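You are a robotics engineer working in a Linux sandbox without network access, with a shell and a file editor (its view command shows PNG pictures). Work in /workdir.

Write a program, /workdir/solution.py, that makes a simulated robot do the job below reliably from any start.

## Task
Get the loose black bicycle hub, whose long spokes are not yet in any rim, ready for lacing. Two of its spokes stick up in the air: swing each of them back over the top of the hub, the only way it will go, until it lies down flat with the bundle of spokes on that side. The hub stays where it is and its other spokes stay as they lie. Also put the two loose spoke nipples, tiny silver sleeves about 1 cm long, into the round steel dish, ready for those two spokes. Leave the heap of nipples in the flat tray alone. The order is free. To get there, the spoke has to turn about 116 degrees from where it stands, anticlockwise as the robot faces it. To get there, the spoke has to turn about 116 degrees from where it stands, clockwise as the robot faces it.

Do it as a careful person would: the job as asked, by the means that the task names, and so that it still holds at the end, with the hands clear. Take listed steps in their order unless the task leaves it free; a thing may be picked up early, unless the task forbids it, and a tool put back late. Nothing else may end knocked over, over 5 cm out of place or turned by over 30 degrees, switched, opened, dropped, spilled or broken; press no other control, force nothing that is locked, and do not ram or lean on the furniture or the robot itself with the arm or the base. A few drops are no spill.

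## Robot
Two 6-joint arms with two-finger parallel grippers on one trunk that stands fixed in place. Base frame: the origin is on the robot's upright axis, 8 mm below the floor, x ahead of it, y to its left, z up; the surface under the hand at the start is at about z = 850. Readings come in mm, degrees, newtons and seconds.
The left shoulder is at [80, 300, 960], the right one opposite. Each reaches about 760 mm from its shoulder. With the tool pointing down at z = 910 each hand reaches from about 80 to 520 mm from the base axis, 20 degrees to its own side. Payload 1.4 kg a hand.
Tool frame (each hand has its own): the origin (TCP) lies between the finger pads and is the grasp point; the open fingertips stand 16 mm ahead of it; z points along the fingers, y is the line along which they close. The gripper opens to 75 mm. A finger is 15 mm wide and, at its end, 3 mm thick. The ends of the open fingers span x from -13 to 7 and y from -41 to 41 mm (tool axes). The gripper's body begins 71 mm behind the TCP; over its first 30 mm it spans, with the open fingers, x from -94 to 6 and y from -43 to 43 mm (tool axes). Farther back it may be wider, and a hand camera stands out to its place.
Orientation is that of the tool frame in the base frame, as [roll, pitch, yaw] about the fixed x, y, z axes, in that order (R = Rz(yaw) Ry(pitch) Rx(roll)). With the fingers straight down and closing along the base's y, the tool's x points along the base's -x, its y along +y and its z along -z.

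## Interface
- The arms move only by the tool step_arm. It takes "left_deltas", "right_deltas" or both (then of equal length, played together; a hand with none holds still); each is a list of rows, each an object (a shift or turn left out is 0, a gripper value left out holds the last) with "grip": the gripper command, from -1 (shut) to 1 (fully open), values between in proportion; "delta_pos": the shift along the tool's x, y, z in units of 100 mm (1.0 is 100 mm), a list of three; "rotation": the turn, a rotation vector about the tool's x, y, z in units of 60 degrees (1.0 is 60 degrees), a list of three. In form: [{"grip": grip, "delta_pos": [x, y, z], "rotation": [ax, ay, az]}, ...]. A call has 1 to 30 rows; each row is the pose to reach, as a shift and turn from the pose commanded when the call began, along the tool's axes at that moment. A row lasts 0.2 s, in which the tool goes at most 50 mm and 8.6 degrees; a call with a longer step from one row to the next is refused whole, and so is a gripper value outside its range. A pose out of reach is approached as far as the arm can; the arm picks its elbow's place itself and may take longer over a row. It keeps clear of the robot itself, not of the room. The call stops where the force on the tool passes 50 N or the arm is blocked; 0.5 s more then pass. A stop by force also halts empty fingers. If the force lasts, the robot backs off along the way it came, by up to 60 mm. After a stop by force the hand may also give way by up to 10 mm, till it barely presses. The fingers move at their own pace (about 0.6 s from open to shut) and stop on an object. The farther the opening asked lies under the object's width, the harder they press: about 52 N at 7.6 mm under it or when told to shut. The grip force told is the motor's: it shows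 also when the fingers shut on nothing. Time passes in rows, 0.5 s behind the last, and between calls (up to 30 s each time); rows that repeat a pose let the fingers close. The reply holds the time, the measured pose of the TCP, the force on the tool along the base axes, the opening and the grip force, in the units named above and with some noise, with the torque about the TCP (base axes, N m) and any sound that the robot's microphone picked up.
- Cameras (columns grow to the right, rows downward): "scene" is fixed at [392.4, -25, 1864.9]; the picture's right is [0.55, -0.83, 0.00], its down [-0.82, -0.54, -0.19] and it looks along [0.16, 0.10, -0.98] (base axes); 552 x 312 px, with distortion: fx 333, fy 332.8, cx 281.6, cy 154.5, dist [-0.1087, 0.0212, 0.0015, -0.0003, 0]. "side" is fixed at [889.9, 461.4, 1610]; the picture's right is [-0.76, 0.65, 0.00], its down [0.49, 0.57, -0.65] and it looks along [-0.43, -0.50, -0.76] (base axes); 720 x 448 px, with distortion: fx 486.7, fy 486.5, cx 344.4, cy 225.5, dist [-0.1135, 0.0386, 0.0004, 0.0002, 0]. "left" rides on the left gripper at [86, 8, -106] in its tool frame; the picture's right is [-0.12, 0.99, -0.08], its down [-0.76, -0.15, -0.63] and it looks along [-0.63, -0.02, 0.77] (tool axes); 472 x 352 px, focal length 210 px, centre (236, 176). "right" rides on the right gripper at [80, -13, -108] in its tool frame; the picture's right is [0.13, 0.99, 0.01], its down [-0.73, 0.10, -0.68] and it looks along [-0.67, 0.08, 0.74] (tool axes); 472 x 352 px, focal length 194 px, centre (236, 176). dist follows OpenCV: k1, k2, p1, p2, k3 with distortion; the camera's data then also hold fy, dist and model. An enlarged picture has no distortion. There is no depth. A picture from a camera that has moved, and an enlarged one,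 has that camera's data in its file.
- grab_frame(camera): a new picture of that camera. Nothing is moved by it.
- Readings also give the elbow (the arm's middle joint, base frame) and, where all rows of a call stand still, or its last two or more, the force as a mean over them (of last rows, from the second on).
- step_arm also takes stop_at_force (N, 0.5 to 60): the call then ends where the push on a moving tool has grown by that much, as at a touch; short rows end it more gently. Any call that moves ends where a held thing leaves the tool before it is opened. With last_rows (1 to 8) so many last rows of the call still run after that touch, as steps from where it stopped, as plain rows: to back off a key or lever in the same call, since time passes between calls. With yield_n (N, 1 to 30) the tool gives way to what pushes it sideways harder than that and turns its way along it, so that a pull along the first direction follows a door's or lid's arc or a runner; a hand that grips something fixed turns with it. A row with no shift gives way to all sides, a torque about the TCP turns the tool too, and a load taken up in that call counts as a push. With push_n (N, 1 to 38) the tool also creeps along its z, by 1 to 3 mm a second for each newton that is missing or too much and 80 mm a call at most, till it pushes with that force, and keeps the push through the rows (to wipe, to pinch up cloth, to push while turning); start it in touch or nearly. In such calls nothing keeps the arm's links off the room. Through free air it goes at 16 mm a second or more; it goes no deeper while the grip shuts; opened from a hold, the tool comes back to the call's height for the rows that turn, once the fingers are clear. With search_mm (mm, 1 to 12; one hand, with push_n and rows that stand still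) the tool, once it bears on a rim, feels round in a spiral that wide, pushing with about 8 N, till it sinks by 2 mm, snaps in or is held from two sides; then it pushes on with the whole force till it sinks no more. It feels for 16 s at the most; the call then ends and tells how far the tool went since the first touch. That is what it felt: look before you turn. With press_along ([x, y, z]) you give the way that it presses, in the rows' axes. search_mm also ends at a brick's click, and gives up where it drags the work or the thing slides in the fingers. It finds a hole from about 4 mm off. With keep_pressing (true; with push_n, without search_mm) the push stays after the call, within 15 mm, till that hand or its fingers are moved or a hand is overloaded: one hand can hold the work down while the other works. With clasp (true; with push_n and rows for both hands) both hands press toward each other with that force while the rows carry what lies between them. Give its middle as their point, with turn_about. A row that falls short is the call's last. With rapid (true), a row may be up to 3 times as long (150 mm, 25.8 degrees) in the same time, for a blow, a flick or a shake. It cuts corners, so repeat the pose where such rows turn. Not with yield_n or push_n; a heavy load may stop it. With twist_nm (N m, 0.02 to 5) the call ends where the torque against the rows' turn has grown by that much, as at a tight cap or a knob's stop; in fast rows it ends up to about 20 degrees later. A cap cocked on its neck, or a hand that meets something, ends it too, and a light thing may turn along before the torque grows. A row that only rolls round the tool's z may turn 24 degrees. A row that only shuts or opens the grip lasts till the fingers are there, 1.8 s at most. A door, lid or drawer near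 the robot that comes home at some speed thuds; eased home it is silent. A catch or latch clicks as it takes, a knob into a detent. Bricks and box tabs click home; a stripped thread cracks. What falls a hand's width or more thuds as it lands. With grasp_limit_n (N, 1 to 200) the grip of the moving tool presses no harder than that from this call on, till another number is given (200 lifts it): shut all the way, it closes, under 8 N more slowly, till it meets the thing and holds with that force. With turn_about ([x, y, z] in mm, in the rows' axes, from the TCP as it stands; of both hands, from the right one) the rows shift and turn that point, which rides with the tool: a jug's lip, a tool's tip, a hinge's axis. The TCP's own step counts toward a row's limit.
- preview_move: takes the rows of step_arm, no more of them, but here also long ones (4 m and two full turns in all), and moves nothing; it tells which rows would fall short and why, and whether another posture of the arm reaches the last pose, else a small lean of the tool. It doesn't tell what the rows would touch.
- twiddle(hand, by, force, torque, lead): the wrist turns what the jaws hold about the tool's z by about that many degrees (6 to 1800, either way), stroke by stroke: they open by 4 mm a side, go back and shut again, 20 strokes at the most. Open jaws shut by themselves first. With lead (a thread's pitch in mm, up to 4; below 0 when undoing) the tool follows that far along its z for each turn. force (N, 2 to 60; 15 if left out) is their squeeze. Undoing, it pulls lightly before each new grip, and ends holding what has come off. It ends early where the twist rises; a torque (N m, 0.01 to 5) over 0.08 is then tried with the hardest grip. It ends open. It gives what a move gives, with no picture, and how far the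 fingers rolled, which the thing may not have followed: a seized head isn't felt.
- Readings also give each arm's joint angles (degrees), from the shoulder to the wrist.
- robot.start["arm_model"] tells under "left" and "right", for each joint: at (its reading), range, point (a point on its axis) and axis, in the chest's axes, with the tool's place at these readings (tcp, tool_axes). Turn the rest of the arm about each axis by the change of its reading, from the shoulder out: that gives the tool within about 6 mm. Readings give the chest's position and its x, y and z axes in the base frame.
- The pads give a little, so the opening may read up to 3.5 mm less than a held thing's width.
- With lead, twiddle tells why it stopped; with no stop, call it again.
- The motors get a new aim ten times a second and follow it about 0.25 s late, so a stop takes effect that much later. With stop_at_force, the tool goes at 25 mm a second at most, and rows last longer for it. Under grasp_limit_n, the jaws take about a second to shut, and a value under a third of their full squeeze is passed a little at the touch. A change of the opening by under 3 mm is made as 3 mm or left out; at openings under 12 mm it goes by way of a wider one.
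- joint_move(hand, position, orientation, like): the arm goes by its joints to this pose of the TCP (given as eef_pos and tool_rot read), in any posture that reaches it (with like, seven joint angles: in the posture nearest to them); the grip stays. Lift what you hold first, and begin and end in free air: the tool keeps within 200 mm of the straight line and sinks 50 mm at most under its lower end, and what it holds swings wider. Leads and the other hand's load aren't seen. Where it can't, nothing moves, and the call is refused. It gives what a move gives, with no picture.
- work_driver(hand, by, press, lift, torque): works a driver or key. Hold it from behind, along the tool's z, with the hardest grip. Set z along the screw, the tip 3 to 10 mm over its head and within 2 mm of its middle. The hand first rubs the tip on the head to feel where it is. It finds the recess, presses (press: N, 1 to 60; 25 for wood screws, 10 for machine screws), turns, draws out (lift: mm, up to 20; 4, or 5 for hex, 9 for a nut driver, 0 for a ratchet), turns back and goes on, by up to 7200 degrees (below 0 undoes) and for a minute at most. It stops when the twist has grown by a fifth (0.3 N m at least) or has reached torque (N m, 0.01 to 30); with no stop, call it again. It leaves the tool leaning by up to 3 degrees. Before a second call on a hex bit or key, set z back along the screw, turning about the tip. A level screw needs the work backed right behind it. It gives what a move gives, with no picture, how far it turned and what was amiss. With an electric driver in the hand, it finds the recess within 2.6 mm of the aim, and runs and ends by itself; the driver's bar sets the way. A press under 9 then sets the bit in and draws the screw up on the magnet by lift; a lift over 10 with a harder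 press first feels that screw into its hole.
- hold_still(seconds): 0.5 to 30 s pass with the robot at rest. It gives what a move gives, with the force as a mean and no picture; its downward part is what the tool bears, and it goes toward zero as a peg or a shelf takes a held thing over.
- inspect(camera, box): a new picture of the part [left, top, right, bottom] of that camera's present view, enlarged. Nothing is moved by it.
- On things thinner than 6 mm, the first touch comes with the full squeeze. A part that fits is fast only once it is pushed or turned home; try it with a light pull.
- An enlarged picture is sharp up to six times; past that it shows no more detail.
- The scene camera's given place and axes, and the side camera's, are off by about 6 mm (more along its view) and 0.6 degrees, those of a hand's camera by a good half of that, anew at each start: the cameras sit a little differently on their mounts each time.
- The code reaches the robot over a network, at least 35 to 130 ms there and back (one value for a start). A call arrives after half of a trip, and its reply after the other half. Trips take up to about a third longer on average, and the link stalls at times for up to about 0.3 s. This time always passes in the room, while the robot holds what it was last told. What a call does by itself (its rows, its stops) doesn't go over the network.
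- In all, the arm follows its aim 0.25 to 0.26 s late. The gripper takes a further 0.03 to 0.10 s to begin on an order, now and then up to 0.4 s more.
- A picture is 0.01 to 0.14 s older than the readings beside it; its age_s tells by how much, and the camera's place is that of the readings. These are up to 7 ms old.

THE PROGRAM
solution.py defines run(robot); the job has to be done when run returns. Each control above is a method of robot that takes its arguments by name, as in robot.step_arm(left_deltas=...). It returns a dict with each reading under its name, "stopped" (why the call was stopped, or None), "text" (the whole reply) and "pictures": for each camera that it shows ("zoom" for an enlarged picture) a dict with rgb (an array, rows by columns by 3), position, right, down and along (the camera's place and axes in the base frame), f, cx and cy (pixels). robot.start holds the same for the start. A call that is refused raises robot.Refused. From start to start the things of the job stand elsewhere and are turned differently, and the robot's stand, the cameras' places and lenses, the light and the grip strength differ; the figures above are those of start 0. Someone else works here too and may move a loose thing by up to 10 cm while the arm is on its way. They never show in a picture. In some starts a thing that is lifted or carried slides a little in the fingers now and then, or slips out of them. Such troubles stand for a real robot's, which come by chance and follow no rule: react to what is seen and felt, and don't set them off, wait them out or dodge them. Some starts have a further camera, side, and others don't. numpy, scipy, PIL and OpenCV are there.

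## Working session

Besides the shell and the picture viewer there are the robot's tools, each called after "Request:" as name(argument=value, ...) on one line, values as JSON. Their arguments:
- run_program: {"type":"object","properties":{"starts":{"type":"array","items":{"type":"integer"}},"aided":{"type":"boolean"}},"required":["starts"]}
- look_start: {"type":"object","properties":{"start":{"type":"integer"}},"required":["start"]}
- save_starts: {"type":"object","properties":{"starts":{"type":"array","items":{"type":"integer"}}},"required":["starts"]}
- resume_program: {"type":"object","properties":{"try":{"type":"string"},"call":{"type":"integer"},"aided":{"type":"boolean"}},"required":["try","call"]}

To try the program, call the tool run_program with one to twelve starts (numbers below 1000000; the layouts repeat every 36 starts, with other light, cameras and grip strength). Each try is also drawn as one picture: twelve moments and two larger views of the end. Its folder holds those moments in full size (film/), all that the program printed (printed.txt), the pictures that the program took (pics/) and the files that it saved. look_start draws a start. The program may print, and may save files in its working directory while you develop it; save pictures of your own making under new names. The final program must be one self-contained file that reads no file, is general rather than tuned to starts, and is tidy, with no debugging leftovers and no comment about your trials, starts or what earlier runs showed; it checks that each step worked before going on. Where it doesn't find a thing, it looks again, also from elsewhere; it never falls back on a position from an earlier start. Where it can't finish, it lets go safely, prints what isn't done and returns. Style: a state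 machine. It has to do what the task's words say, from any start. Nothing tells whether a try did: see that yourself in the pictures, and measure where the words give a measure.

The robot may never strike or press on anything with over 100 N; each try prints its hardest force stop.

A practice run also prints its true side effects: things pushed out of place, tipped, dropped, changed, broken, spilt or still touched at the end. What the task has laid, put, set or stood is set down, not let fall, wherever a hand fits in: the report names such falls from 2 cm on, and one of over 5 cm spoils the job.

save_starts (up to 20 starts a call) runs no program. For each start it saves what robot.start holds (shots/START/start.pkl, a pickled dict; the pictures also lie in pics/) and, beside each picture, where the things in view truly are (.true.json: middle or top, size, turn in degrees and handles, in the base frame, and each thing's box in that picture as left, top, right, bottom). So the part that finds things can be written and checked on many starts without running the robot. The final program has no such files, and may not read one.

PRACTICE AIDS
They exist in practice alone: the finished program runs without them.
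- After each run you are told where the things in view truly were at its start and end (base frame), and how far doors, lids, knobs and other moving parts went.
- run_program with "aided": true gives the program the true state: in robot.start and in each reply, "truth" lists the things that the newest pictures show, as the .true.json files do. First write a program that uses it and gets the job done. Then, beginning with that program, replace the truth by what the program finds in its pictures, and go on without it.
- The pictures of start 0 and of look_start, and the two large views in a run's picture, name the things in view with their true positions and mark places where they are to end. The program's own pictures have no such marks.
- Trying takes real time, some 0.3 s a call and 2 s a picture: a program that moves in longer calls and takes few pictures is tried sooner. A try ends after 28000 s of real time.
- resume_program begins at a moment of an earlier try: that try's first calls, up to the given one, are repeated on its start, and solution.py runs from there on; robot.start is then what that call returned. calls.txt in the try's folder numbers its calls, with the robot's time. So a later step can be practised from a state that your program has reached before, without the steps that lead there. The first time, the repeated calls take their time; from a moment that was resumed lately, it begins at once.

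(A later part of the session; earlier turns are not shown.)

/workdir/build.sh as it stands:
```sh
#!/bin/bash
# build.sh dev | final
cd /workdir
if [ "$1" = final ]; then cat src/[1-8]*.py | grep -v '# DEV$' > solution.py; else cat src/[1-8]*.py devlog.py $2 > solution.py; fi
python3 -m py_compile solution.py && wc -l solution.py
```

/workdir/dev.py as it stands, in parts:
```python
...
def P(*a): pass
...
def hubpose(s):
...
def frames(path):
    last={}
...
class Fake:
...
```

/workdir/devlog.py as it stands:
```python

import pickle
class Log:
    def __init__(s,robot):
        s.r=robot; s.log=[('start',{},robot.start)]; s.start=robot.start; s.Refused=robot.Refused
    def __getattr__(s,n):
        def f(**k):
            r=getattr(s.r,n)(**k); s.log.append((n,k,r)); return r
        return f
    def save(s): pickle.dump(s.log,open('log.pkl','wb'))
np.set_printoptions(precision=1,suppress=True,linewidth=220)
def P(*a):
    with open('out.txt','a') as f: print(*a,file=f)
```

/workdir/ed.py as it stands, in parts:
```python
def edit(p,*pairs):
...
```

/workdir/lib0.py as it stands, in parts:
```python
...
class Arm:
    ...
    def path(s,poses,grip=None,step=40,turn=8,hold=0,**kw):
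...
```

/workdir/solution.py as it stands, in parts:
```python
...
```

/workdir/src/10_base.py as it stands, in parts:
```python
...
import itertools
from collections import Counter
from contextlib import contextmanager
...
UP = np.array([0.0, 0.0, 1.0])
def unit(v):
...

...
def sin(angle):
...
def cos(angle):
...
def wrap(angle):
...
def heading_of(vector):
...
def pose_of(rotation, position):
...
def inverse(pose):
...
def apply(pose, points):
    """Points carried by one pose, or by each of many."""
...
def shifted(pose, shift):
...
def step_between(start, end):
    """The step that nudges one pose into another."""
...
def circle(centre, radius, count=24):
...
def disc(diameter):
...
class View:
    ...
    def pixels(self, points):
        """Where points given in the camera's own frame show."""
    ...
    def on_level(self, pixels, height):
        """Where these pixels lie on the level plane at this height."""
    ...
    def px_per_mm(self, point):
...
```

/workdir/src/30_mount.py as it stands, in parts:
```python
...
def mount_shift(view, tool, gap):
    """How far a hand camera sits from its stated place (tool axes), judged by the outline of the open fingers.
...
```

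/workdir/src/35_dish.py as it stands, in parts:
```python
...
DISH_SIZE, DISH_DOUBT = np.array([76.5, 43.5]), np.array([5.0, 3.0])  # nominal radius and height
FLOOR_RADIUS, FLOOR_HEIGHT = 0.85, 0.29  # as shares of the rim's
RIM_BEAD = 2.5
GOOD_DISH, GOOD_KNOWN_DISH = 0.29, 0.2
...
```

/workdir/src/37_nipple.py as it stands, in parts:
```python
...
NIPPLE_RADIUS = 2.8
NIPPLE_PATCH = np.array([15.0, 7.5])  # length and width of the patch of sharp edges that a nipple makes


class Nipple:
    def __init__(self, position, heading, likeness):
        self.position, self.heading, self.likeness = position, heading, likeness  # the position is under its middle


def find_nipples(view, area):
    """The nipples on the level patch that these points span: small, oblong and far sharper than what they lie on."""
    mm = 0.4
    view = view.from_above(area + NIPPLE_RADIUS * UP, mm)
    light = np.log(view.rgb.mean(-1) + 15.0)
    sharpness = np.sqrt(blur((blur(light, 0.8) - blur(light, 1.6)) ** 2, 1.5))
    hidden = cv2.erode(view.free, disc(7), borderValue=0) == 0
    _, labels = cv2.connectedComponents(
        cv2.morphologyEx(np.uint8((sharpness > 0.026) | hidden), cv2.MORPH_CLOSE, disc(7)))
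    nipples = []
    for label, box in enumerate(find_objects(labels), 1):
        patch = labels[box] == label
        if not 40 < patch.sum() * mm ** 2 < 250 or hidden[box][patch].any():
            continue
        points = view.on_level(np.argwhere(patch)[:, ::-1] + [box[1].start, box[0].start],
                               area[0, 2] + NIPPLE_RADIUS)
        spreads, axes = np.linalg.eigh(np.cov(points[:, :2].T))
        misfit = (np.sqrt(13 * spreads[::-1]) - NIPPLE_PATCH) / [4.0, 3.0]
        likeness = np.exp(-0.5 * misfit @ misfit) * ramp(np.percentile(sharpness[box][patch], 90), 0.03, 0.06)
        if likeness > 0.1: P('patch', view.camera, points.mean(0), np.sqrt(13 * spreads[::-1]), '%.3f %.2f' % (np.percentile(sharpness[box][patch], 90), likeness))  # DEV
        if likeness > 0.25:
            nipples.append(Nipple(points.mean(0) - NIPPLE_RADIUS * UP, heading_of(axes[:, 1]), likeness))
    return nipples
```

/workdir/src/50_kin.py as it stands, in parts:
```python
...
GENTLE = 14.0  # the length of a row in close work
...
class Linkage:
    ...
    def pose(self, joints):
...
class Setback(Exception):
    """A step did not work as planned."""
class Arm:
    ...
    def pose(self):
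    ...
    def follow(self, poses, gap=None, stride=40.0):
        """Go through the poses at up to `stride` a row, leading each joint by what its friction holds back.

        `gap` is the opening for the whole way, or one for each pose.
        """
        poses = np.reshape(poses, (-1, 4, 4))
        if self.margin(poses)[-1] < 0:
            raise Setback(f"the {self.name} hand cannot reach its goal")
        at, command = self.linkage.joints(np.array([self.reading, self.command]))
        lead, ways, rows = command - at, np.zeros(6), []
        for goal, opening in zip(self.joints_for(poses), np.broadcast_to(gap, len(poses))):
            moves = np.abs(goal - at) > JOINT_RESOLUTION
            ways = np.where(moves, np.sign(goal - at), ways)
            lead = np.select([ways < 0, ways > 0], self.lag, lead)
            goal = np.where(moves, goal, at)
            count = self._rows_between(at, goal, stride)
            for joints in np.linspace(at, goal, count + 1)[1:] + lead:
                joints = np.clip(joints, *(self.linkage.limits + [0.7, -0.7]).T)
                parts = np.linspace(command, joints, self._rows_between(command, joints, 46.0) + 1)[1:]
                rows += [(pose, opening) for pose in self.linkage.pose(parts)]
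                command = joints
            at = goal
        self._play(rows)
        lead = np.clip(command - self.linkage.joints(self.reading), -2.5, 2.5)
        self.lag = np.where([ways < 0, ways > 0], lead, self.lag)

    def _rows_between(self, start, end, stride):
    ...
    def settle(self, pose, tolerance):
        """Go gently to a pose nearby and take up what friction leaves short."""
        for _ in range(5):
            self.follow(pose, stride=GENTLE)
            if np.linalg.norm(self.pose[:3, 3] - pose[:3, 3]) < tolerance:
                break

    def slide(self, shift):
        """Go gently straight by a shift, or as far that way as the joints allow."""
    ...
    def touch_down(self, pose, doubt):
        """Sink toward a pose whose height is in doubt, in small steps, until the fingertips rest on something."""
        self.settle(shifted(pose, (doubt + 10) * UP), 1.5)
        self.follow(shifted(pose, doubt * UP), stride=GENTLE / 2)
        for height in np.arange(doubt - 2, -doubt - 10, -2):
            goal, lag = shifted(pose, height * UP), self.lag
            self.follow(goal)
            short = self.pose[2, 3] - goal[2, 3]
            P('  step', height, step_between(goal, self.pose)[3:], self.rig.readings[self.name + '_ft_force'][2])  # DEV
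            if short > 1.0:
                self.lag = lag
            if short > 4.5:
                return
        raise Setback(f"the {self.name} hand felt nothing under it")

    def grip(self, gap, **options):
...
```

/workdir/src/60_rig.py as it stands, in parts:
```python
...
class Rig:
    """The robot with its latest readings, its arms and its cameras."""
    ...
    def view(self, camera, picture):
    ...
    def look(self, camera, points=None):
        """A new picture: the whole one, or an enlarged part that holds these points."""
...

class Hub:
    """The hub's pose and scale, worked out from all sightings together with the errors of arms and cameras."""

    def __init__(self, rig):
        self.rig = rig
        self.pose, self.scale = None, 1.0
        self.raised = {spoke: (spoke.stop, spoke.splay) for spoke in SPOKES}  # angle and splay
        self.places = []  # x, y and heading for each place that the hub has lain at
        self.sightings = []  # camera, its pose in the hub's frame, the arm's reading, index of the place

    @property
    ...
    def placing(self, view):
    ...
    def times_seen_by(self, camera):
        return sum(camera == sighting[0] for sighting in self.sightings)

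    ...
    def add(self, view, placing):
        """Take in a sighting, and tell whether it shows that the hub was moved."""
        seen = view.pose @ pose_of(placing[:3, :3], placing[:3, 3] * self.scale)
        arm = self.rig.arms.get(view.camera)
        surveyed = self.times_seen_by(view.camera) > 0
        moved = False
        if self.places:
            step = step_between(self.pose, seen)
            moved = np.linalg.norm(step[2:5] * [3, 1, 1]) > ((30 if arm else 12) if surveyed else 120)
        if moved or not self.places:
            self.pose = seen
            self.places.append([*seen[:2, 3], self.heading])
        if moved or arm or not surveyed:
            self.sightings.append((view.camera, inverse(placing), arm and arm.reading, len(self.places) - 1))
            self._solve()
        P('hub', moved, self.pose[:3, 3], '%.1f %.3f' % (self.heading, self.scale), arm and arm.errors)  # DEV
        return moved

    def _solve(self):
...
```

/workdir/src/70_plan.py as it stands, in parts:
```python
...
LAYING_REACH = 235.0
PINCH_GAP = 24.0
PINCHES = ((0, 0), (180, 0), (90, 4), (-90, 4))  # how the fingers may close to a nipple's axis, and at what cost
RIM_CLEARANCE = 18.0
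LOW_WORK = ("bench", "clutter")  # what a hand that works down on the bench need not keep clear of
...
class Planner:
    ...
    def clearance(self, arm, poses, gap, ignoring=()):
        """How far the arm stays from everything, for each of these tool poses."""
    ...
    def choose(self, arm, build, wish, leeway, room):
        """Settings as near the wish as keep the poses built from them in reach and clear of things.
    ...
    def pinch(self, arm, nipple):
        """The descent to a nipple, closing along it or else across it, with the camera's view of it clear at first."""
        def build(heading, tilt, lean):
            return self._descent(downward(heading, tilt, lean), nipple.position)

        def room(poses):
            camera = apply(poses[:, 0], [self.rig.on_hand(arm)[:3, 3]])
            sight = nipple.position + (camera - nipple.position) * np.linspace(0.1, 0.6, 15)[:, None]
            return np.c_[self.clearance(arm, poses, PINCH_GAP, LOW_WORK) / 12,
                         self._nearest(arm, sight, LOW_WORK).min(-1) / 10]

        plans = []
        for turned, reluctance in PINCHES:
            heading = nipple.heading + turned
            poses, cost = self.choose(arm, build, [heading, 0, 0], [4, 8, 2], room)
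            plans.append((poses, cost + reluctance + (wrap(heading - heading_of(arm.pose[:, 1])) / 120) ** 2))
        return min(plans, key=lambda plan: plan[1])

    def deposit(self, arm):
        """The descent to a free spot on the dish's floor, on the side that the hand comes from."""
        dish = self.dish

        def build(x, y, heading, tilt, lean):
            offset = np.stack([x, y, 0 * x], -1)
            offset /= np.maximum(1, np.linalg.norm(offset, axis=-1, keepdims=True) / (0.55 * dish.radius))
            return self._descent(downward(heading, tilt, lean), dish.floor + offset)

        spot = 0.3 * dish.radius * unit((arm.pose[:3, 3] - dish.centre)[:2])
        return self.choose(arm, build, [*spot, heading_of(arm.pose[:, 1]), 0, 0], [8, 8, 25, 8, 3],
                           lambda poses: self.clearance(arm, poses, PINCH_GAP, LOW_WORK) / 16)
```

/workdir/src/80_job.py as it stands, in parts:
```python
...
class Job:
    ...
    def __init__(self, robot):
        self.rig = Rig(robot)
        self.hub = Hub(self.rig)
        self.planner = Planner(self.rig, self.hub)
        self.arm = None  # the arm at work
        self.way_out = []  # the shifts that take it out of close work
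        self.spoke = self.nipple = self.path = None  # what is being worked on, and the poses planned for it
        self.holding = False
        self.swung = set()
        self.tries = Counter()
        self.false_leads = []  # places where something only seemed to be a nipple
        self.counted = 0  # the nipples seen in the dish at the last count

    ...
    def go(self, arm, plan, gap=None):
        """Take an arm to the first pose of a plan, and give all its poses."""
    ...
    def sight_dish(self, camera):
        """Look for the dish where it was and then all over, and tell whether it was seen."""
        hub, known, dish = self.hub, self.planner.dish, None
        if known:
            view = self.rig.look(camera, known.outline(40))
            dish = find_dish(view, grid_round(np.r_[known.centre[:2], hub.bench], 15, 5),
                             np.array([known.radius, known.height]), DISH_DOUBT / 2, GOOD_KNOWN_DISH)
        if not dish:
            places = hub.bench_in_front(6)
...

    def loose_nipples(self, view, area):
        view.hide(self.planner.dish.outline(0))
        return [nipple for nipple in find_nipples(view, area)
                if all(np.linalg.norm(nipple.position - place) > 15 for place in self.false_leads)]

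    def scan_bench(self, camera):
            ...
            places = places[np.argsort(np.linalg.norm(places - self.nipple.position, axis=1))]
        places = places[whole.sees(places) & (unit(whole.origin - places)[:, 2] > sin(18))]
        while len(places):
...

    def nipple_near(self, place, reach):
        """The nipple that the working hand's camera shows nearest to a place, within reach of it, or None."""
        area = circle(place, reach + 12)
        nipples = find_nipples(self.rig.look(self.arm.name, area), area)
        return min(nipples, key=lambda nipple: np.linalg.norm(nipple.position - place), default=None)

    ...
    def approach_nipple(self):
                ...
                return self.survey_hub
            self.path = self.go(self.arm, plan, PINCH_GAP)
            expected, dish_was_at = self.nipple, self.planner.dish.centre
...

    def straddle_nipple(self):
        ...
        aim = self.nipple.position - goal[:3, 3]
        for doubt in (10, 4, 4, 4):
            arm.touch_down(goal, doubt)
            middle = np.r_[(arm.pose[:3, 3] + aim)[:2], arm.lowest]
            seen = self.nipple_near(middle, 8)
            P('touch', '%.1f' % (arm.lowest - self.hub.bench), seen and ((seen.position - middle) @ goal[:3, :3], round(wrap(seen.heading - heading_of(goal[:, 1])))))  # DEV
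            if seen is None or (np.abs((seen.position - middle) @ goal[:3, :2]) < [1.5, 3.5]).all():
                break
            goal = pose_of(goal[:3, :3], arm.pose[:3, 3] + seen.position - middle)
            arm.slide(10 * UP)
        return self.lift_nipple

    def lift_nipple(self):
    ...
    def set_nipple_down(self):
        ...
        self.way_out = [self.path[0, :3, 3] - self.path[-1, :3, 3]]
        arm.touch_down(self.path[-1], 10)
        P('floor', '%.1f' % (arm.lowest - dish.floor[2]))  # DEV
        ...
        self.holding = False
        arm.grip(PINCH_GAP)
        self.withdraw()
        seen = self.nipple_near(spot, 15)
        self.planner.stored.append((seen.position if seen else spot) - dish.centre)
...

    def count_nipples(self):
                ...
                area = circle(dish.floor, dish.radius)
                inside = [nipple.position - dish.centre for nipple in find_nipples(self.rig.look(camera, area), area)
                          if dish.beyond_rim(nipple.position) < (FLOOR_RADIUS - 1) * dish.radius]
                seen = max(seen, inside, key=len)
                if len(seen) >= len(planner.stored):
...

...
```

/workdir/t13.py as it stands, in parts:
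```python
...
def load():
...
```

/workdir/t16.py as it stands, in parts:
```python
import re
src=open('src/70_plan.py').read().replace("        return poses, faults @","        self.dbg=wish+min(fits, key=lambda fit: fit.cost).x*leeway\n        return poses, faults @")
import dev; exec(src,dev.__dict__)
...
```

```bash
cd /workdir && python3 - <<'E'
from ed import edit
edit('50_kin.py',
("self._rows_between(command, joints, 46.0) + 1)[1:]","self._rows_between(command, joints, stride + 6) + 1)[1:]"),
("self.lag = np.where([ways < 0, ways > 0], lead, self.lag)","self.lag = np.where([ways < 0, ways > 0], (lead + self.lag) / 2, self.lag)"),
("            self.follow(pose, stride=GENTLE)\n            if np","            self.follow(np.linspace(self.pose, pose, 4)[1:], stride=GENTLE)\n            if np"),
(("        self.settle(shifted(pose, (doubt","        raise Setback(f\"the {self.name} hand felt"),'''        for height in (doubt + 8, doubt):
            self.follow(shifted(pose, height * UP), stride=GENTLE / 2)
        heights = []
        for height in np.arange(doubt - 2.5, -doubt - 14, -2.5):
            goal, lag = shifted(pose, height * UP), self.lag
            self.follow(goal, stride=2.0)
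            heights.append(self.pose[2, 3])
            P('  step', height, step_between(goal, self.pose)[3:], self.rig.readings[self.name + '_ft_force'][2])  # DEV
            if heights[-1] > goal[2, 3] + 1:
                self.lag = lag  # it may be more than friction that holds the hand back
            if heights[-1] > goal[2, 3] + 6 and len(heights) > 3 and heights[-4] - heights[-1] < 1:
                return
'''))
edit('50_kin.py',("self.follow(np.linspace(self.pose, pose, 4)[1:], stride=GENTLE)","self.follow(pose, stride=GENTLE / 2)"))
edit('60_rig.py',
(("        surveyed = self.times_seen_by","        if moved or not self.places"),'''        moved, seat = False, inverse(placing)
        if self.places:
            marks = [[0, -200, 0], [0, 200, 0]]
            shift = view.pixels(apply(placing, marks)) - view.pixels(apply(self.placing(view), marks))
            doubt = (25 if arm else 8) if self.times_seen_by(view.camera) else 150
            moved = np.linalg.norm(shift, axis=1).mean() > doubt * view.px_per_mm(seen[:3, 3])
            P('shift %.1f' % (np.linalg.norm(shift, axis=1).mean() / view.px_per_mm(seen[:3, 3])))  # DEV
'''),
(("        if moved or arm or not surveyed","            self._solve()"),'''        place = len(self.places) - 1
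        if not any(old.camera == view.camera and old.place == place and np.linalg.norm((old.seat - seat)[:, 3]) < 50
                   for old in self.sightings):
            self.sightings.append(Sighting(view.camera, seat, arm and arm.reading, place))
'''),
("        self.sightings = []  # camera, its pose in the hub's frame, the arm's reading, index of the place\n","        self.sightings = []\n"),
("sum(camera == sighting[0] for","sum(camera == sighting.camera for"),
("class Hub:",'''# A camera, its pose in the hub's frame, its arm's reading if it has one, and which of the hub's places it saw.
Sighting = namedtuple("Sighting", "camera seat reading place")


class Hub:'''))
edit('10_base.py',("import Counter","import Counter, namedtuple"))
edit('35_dish.py',("0.85, 0.29","0.85, 0.34"))
edit('37_nipple.py',
(("NIPPLE_PATCH =","\n\nclass Nipple"),'''NIPPLE_SIZE = np.array([12.5, 5.5])
CLEAR_LIKENESS, FAINT_LIKENESS = 0.25, 0.01  # in the dish, a nipple runs together with its mirror image
'''),
("the position is under its middle\n",'''the position is under its middle

    def opening(self, heading):
        """How wide fingers that close along this heading open to come down on both sides of it."""
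        return 22 + 9 * abs(cos(heading - self.heading))
'''),
("def find_nipples(view, area):","def find_nipples(view, area, least_likeness):"),
("    mm = 0.4\n","    mm = np.clip(1.6 / view.px_per_mm(area.mean(0)), 0.22, 0.4)\n"),
("cv2.morphologyEx(np.uint8((sharpness > 0.026) | hidden), cv2.MORPH_CLOSE, disc(7)))","cv2.morphologyEx(np.uint8(sharpness > 0.026), cv2.MORPH_CLOSE, disc(2 / mm)) | hidden)"),
("(np.sqrt(13 * spreads[::-1]) - NIPPLE_PATCH)","(np.sqrt(13 * spreads[::-1]) - 5 * mm - NIPPLE_SIZE)"),
("if likeness > 0.25:","if likeness > least_likeness:"),("if likeness > 0.1: P","if likeness > least_likeness / 3: P"))
edit('70_plan.py',("PINCH_GAP = 24.0\n","LOOKING_GAP, RELEASE_GAP = 46.0, 22.0\n"),
('''            return np.c_[self.clearance(arm, poses, PINCH_GAP, LOW_WORK) / 12,
''','''            return np.c_[self.clearance(arm, poses[:, :1], LOOKING_GAP, LOW_WORK) / 12,
                         self.clearance(arm, poses[:, 1:], nipple.opening(wished), LOW_WORK) / 12,
'''),
('''            heading = nipple.heading + turned
            poses, cost = self.choose(arm, build, [heading, 0, 0], [4, 8, 2], room)
            plans.append((poses, cost + reluctance + (wrap(heading -''','''            wished = nipple.heading + turned
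            poses, cost = self.choose(arm, build, [wished, 0, 0], [4, 8, 2], room)
            plans.append((poses, cost + reluctance + (wrap(wished -'''),
("self.clearance(arm, poses, PINCH_GAP, LOW_WORK) / 16","self.clearance(arm, poses, RELEASE_GAP, LOW_WORK) / 16"))
edit('80_job.py',
('''np.array([known.radius, known.height]), DISH_DOUBT / 2, GOOD_KNOWN_DISH)''','''np.array([known.radius, known.height]), DISH_DOUBT / 10, GOOD_KNOWN_DISH)'''),
("find_nipples(view, area)\n","find_nipples(view, area, CLEAR_LIKENESS)\n"),
("(unit(whole.origin - places)[:, 2] > sin(18))]","(unit(whole.origin - places)[:, 2] > sin(least_dip))]"),
("        places = places[whole.sees","        least_dip = 18 if camera in self.rig.fixed else 45\n        places = places[whole.sees"),
("def nipple_near(self, place, reach):","def nipple_near(self, place, reach, least_likeness=CLEAR_LIKENESS):"),
("self.rig.look(self.arm.name, area), area)","self.rig.look(self.arm.name, area), area, least_likeness)"),
("self.go(self.arm, plan, PINCH_GAP)","self.go(self.arm, plan, LOOKING_GAP)"),
("        for doubt in (10, 4, 4, 4):\n            arm.touch_down(goal, doubt)\n","        arm.grip(self.nipple.opening(heading_of(goal[:, 1])))\n        for doubt in (14, 3, 3, 3):\n            arm.touch_down(goal, doubt)\n"),
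("            goal = pose_of(goal[:3, :3], arm.pose[:3, 3] + seen.position - middle)\n            arm.slide(10 * UP)\n",
 "            goal = pose_of(goal[:3, :3], arm.pose[:3, 3] + seen.position - middle)\n            arm.slide(16 * UP)\n        arm.errors[-1] -= arm.lowest - self.hub.bench\n"),
("[1.5, 3.5]","[2.0, 4.0]"),
("arm.touch_down(self.path[-1], 10)","arm.touch_down(self.path[-1], 8)"),
("arm.grip(PINCH_GAP)","arm.grip(RELEASE_GAP)"),
("        self.holding = False\n        arm.grip","        self.holding, self.nipple = False, None\n        arm.grip"),
("self.nipple_near(spot, 15)","self.nipple_near(spot, 15, FAINT_LIKENESS)"),
('''                inside = [nipple.position - dish.centre for nipple in find_nipples(self.rig.look(camera, area), area)
''','''                inside = [nipple.position - dish.centre
                          for nipple in find_nipples(self.rig.look(camera, area), area, FAINT_LIKENESS)
'''))
E
./build.sh dev
cat > t28.py <<'E'
# nipple detector on logged close-ups
import dev
from dev import *
run=sys.argv[1]; s=int(run.split('start')[1]); H,k=hubpose(s); L=pickle.load(open(run+'/log.pkl','rb')); rig=Rig(Fake(L[0][2]))
for a in rig.arms.values(): a.mount=mount_shift(rig.lenses[a.name],a.reading,a.gap)[0]
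dev.P=lambda *a:print('   ',*a[2:])
for i,c,p,r in frames(run):
    if i in eval(sys.argv[2]):
        rig.readings=r; v=rig.view(c,p); print(i); z=min(H[2,3]-33*k+4,rig.arms[c].lowest)
        find_nipples(v,circle(v.on_level(v.size/2,z),60),.01)
E
python3 t28.py runs/008_start14 94,108,129,278,297,300;python3 t28.py runs/008_start1 118,187
```

```text
1594 solution.py
94
    [486.5  91.3 741. ] [13.2  7.4] 0.090 0.96
108
    [452.3 -12.6 741. ] [13.9 12.1] 0.123 0.19
129
278
    [ 465.3 -137.8  738.8] [14.2  6. ] 0.093 0.97
297
    [459.9 -59.8 741. ] [15.4  6.6] 0.109 0.92
300
    [458.7  -9.3 741. ] [12.6  7.1] 0.075 0.89
    [452.9 -47.1 741. ] [12.7  7.4] 0.084 0.90
118
    [472.4 137.9 745.6] [13.7  7.3] 0.101 0.97
187
```

```bash
cd /workdir && cat build.sh && wc -l src/*.py solution.py && cat src/80_job.py
```

```text
#!/bin/bash
# build.sh dev | final
cd /workdir
if [ "$1" = final ]; then cat src/[1-8]*.py | grep -v '# DEV$' > solution.py; else cat src/[1-8]*.py devlog.py $2 > solution.py; fi
python3 -m py_compile solution.py && wc -l solution.py
   238 src/10_base.py
   221 src/20_hub.py
    25 src/30_mount.py
    62 src/35_dish.py
    41 src/37_nipple.py
   216 src/50_kin.py
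   169 src/60_rig.py
   223 src/70_plan.py
   386 src/80_job.py
  1594 solution.py
  3175 total


# ---------------------------------------------------------------- the job

NIPPLE_COUNT = 2
MOST_TRIES = 4  # for each spoke and each nipple
MOST_SETBACKS = 25
PINCH_FORCE = 15.0
LEAST_HELD_GAP = 1.0


class Job:
    """The state machine. Each state does one step, checks it, and returns the next state.

    A state whose step fails raises a Setback, after which the hand backs off and the next step is chosen anew.
    """

    def __init__(self, robot):
        self.rig = Rig(robot)
        self.hub = Hub(self.rig)
        self.planner = Planner(self.rig, self.hub)
        self.arm = None  # the arm at work
        self.way_out = []  # the shifts that take it out of close work
        self.spoke = self.nipple = self.path = None  # what is being worked on, and the poses planned for it
        self.holding = False
        self.swung = set()
        self.tries = Counter()
        self.false_leads = []  # places where something only seemed to be a nipple
        self.counted = 0  # the nipples seen in the dish at the last count

    def run(self):
        state = self.check_cameras
        while state:
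            try:
                P('STATE', state.__name__, '%.0f' % self.rig.readings['t'], 'call', len(self.rig.robot.log))  # DEV
                state = state()
            except Setback as setback:
                print(f"Setback: {setback}.")
                P('SETBACK', setback)  # DEV
                self.tries["setbacks"] += 1
                if state == self.finish:
                    state = None
                else:
                    state = self.back_off if self.tries["setbacks"] < MOST_SETBACKS else self.finish
        self.report()

    def report(self):
        left = [f"the {spoke.name} spoke is not laid down" for spoke in self.hub.raised]
        if self.counted < NIPPLE_COUNT:
            left.append(f"only {self.counted} of the {NIPPLE_COUNT} nipples were seen in the dish")
        print("Not done: " + "; ".join(left) + "." if left else "Both spokes lie flat and both nipples are in the dish.")

    # ---- moving

    def go(self, arm, plan, gap=None):
        """Take an arm to the first pose of a plan, and give all its poses."""
        poses, cost = plan
        P('go', arm.name, '%.1f' % cost, poses[0][:3, 3], 'h%.0f' % heading_of(poses[0][:, 1]), np.degrees(np.arcsin(poses[0][2, :2])))  # DEV
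        if not np.isfinite(cost):
            raise Setback(f"the {arm.name} hand has no safe pose there")
        arm.follow(self.planner.route(arm, poses[0], max(arm.gap, gap or 0)), gap)
        return poses

    def employ(self, arm):
        """Make this the arm at work, with the other one out of its way."""
        if self.arm not in (None, arm):
            self.go(self.arm, self.planner.rest(self.arm), 0)
        self.arm = arm

    def employ_best(self, plan_for):
        """Employ the arm that has the better plan, supposing that the other one makes room, and give that plan."""
        with self.planner.one_arm_only():
            costs = {arm: plan_for(arm)[1] - 3 * (arm is self.arm) for arm in self.rig.arms.values()}
        if not np.isfinite(min(costs.values())):
            raise Setback("neither hand can get there safely")
        self.employ(min(costs, key=costs.get))
        return plan_for(self.arm)

    def withdraw(self):
        while self.way_out:
            self.arm.slide(self.way_out.pop(0))

    def check_hold(self):
        self.holding = self.arm.gap > LEAST_HELD_GAP
        P('gap', self.arm.gap, self.rig.readings[self.arm.name + '_finger_force'])  # DEV
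        if not self.holding:
            raise Setback("the nipple is not between the fingers")

    # ---- looking

    def lookouts(self, target, distance):
        """Bring a hand camera over a place, from one side after another, and name that camera each time."""
        for turned, dip in ((0, 72), (45, 62), (-45, 62)):
            try:
                plan = self.employ_best(lambda arm: self.planner.lookout(
                    arm, target, distance, heading_of(target - arm.linkage.foot) + turned, dip))
                self.go(self.arm, plan, 0)
            except Setback:
                continue
            yield self.arm.name

    def vantages(self, target):
        """Name one camera after another to look for something with: first as they stand, then from elsewhere."""
        if self.arm:
            yield self.arm.name
        yield from self.rig.fixed
        if self.arm:
            self.employ(None)
            yield from self.rig.fixed
        yield from self.lookouts(target, 400)

    def sight_hub(self, camera):
        """Look at the hub. Gives the picture, the hub's placing in it (None if unseen) and whether it has moved."""
        hub = self.hub
        if hub.pose is None:
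            view = self.rig.look(camera)
            placing = hub.match(view, 0.3)
            if placing is None:
                return view, None, False
            span = apply(view.pose @ placing, 1.15 * hub.lines().reshape(-1, 3))
        else:
            span = hub.points(1.15 * hub.lines().reshape(-1, 3)) if camera in self.rig.fixed else None
        view = self.rig.look(camera, span)
        placing = hub.match(view)
        return view, placing, placing is not None and hub.add(view, placing)

    def sight_dish(self, camera):
        """Look for the dish where it was and then all over, and tell whether it was seen."""
        hub, known, dish = self.hub, self.planner.dish, None
        if known:
            view = self.rig.look(camera, known.outline(40))
            dish = find_dish(view, grid_round(np.r_[known.centre[:2], hub.bench], 15, 5),
                             np.array([known.radius, known.height]), DISH_DOUBT / 10, GOOD_KNOWN_DISH)
        if not dish:
            places = hub.bench_in_front(6)
            dish = find_dish(self.rig.look(camera, places), places, hub.scale * DISH_SIZE, DISH_DOUBT, GOOD_DISH)
        self.planner.dish = dish or known
        return dish is not None

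    def loose_nipples(self, view, area):
        view.hide(self.planner.dish.outline(0))
        return [nipple for nipple in find_nipples(view, area, CLEAR_LIKENESS)
                if all(np.linalg.norm(nipple.position - place) > 15 for place in self.false_leads)]

    def scan_bench(self, camera):
        """Go over the bench in enlarged pictures until a loose nipple shows."""
        places, whole = self.hub.bench_in_front(25), self.rig.look(camera)
        if self.nipple:
            places = places[np.argsort(np.linalg.norm(places - self.nipple.position, axis=1))]
        least_dip = 18 if camera in self.rig.fixed else 45
        places = places[whole.sees(places) & (unit(whole.origin - places)[:, 2] > sin(least_dip))]
        while len(places):
            view = self.rig.look(camera, circle(places[0], 100))
            covered = np.linalg.norm(places - places[0], axis=1) < 70
            covered |= view.sees(places[:, None] + circle(np.zeros(3), 25, 6)).all(-1)
            nipples = self.loose_nipples(view, np.r_[places[covered] - [25, 25, 0], places[covered] + [25, 25, 0]])
            if nipples:
                return max(nipples, key=lambda nipple: nipple.likeness)
            places = places[~covered]
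        return None

    def nipple_near(self, place, reach, least_likeness=CLEAR_LIKENESS):
        """The nipple that the working hand's camera shows nearest to a place, within reach of it, or None."""
        area = circle(place, reach + 12)
        nipples = find_nipples(self.rig.look(self.arm.name, area), area, least_likeness)
        return min(nipples, key=lambda nipple: np.linalg.norm(nipple.position - place), default=None)

    # ---- states: getting ready

    def check_cameras(self):
        for arm in self.rig.arms.values():
            shift, score = mount_shift(self.rig.lenses[arm.name], arm.reading, arm.gap)
            P('mount', shift, '%.2f' % score)  # DEV
            if score > 0.3:
                arm.mount = shift
        return self.raise_arms

    def raise_arms(self):
        for arm in self.rig.arms.values():
            arm.slide(80 * UP)
            self.go(arm, self.planner.rest(arm), 0)
        return self.choose_step

    def find_hub(self):
        for camera in self.rig.fixed:
            self.sight_hub(camera)
        if self.hub.pose is None:
            if not any(self.sight_hub(camera)[1] is not None for camera in self.lookouts(WORKSPACE.mean(0), 520)):
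                raise Setback("the hub is not to be seen")
        return self.choose_step

    def find_dish(self):
        if not any(map(self.sight_dish, self.vantages(self.hub.bench_in_front(25)[0]))):
            raise Setback("the dish is not to be seen")
        return self.choose_step

    def choose_step(self):
        if self.hub.pose is None:
            return self.find_hub
        if self.holding:
            return self.carry_nipple
        for self.spoke in self.hub.raised:
            if self.tries[self.spoke] < MOST_TRIES:
                return self.choose_hand
        return self.find_nipple if len(self.planner.stored) < NIPPLE_COUNT else self.count_nipples

    # ---- states: the spokes

    def choose_hand(self):
        self.employ(min(self.rig.arms.values(), key=lambda arm: self.planner.sweep_strain(arm, self.spoke)))
        if not self.hub.times_seen_by(self.arm.name):
            return self.survey_hub
        return self.cage_spoke if self.planner.dish else self.find_dish

    def survey_hub(self):
        """Look at the hub from several sides, which tells where the arm truly is and which spokes still stand."""
        hub, arm, sights = self.hub, self.arm, []

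        def cameras():
            for distance, turned, dip, roll in ((420, 10, 48, 0), (370, -25, 48, -25), (370, -5, 45, 45)):
                heading = heading_of(hub.pose[:3, 3] - arm.linkage.foot) - arm.side * turned
                self.go(arm, self.planner.lookout(arm, hub.points([0, 0, 30]), distance, heading, dip, -arm.side * roll), 0)
                yield arm.name
            yield from self.rig.fixed

        for view, placing, moved in map(self.sight_hub, cameras()):
            if placing is not None:
                sights.append((view, placing))
        if sum(view.camera == arm.name for view, _ in sights) < 2:
            raise Setback(f"the {arm.name} hand's camera does not show the hub")
        for spoke in SPOKES:
            stance = raised_stance(sights, spoke)
            if stance:
                hub.raised[spoke] = stance
            elif spoke in self.swung:
                hub.raised.pop(spoke, None)
        return self.choose_step

    def cage_spoke(self):
        """Put the open fingers round the spoke, if hub and dish are still where they were when the hand set out."""
        arm, planner = self.arm, self.planner
        self.tries[self.spoke] += 1
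        self.path, cost = planner.sweep(arm, self.spoke)
        back = -65 * self.path[0, :3, 2]
        self.go(arm, (shifted(self.path, back), cost), OPEN_CAGE)
        dish_was_at = planner.dish.centre
        if any(self.sight_hub(camera)[2] for camera in self.rig.fixed):
            return self.survey_hub
        if any(map(self.sight_dish, self.rig.fixed)) and np.linalg.norm(planner.dish.centre - dish_was_at) > 15:
            return self.choose_step
        self.way_out = [back, 80 * UP]
        arm.settle(shifted(self.path[0], back / 2), 4)
        arm.settle(self.path[0], 2)
        return self.swing_spoke

    def swing_spoke(self):
        arm, path = self.arm, self.path
        self.swung.add(self.spoke)
        arm.follow(path[1:15], np.interp(range(1, 15), [0, 3], [OPEN_CAGE, NARROW_CAGE]), stride=25)
        self.way_out = [45 * self.spoke.side * self.hub.pose[:3, 1] - 28 * path[-1, :3, 2], 80 * UP]
        arm.follow(path[15:], stride=20)
        self.withdraw()
        return self.survey_hub

    # ---- states: the nipples

    def find_nipple(self):
        if self.tries["nipples"] < MOST_TRIES * NIPPLE_COUNT:
            for nipple in filter(None, map(self.scan_bench, self.vantages(self.hub.bench_in_front(25)[0]))):
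                self.nipple = nipple
                return self.approach_nipple
        self.tries["searches"] += 1
        return self.count_nipples

    def approach_nipple(self):
        """Hover over the nipple, following it until it shows right under the fingers."""
        for _ in range(6):
            plan = self.employ_best(lambda arm: self.planner.pinch(arm, self.nipple))
            if not self.hub.times_seen_by(self.arm.name):
                return self.survey_hub
            self.path = self.go(self.arm, plan, LOOKING_GAP)
            expected, dish_was_at = self.nipple, self.planner.dish.centre
            any(map(self.sight_dish, [self.arm.name, *self.rig.fixed]))
            seen = self.nipple_near(expected.position, 30)
            if seen is None:
                self.false_leads.append(expected.position)
                return self.find_nipple
            self.nipple = seen
            if (np.linalg.norm(seen.position - expected.position) < 3 and abs(sin(seen.heading - expected.heading)) < 0.12
                    and np.linalg.norm(self.planner.dish.centre - dish_was_at) < 6):
                return self.straddle_nipple
        raise Setback("the hand does not come to rest over the nipple")

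    def straddle_nipple(self):
        """Set the open fingers on the bench, and again until the nipple shows midway between them."""
        arm, goal = self.arm, self.path[-1]
        self.tries["nipples"] += 1
        self.way_out = [self.path[0, :3, 3] - goal[:3, 3]]
        aim = self.nipple.position - goal[:3, 3]
        arm.grip(self.nipple.opening(heading_of(goal[:, 1])))
        for doubt in (14, 3, 3, 3):
            arm.touch_down(goal, doubt)
            middle = np.r_[(arm.pose[:3, 3] + aim)[:2], arm.lowest]
            seen = self.nipple_near(middle, 8)
            P('touch', '%.1f' % (arm.lowest - self.hub.bench), seen and ((seen.position - middle) @ goal[:3, :3], round(wrap(seen.heading - heading_of(goal[:, 1])))))  # DEV
            if seen is None or (np.abs((seen.position - middle) @ goal[:3, :2]) < [2.0, 4.0]).all():
                break
            goal = pose_of(goal[:3, :3], arm.pose[:3, 3] + seen.position - middle)
            arm.slide(16 * UP)
        arm.errors[-1] -= arm.lowest - self.hub.bench
        return self.lift_nipple

    def lift_nipple(self):
        self.arm.grip(0, grasp_limit_n=PINCH_FORCE)
        self.rig.look(self.arm.name, circle(apply(self.arm.pose, [0, 0, TIP]), 20))  # DEV
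        self.check_hold()
        self.withdraw()
        self.check_hold()
        return self.carry_nipple

    def carry_nipple(self):
        """Carry the nipple just above the rim to a free spot in the dish, following the dish if it was moved."""
        arm, planner = self.arm, self.planner
        for _ in range(4):
            self.path = self.go(arm, planner.deposit(arm))
            self.check_hold()
            dish_was_at = planner.dish.centre
            if not any(map(self.sight_dish, [arm.name, *self.rig.fixed])):
                target = planner.dish.centre
                self.go(arm, planner.lookout(arm, target, 330, heading_of(target - arm.linkage.foot), 70))
                self.sight_dish(arm.name)
            elif np.linalg.norm(planner.dish.centre - dish_was_at) < 10:
                return self.set_nipple_down
        raise Setback("the dish is not under the hand")

    def set_nipple_down(self):
        arm, dish = self.arm, self.planner.dish
        self.way_out = [self.path[0, :3, 3] - self.path[-1, :3, 3]]
        arm.touch_down(self.path[-1], 8)
        P('floor', '%.1f' % (arm.lowest - dish.floor[2]))  # DEV
        self.rig.look(self.arm.name, circle(apply(self.arm.pose, [0, 0, TIP]), 20))  # DEV
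        self.check_hold()
        spot = np.r_[apply(arm.pose, [0, 0, TIP])[:2], arm.lowest]
        arm.follow(shifted(arm.pose, UP))
        self.holding, self.nipple = False, None
        arm.grip(RELEASE_GAP)
        self.withdraw()
        seen = self.nipple_near(spot, 15, FAINT_LIKENESS)
        self.planner.stored.append((seen.position if seen else spot) - dish.centre)
        return self.choose_step if seen else self.count_nipples

    def count_nipples(self):
        planner, seen = self.planner, []
        for camera in self.lookouts(planner.dish.floor, 330):
            if self.sight_dish(camera):
                dish = planner.dish
                area = circle(dish.floor, dish.radius)
                inside = [nipple.position - dish.centre
                          for nipple in find_nipples(self.rig.look(camera, area), area, FAINT_LIKENESS)
                          if dish.beyond_rim(nipple.position) < (FLOOR_RADIUS - 1) * dish.radius]
                seen = max(seen, inside, key=len)
                if len(seen) >= len(planner.stored):
                    break
        planner.stored, self.counted = seen, len(seen)
        self.false_leads.clear()
        return self.finish if self.counted >= NIPPLE_COUNT or self.tries["searches"] >= 2 else self.choose_step

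    # ---- states: trouble and the end

    def back_off(self):
        self.holding = self.holding and self.arm.gap > LEAST_HELD_GAP
        self.withdraw()
        return self.choose_step

    def finish(self):
        self.withdraw()
        self.employ(None)


def run(robot):
    robot = Log(robot)  # DEV
    try:  # DEV
        return Job(robot).run()  # DEV
    finally:  # DEV
        robot.save()  # DEV
    Job(robot).run()
```

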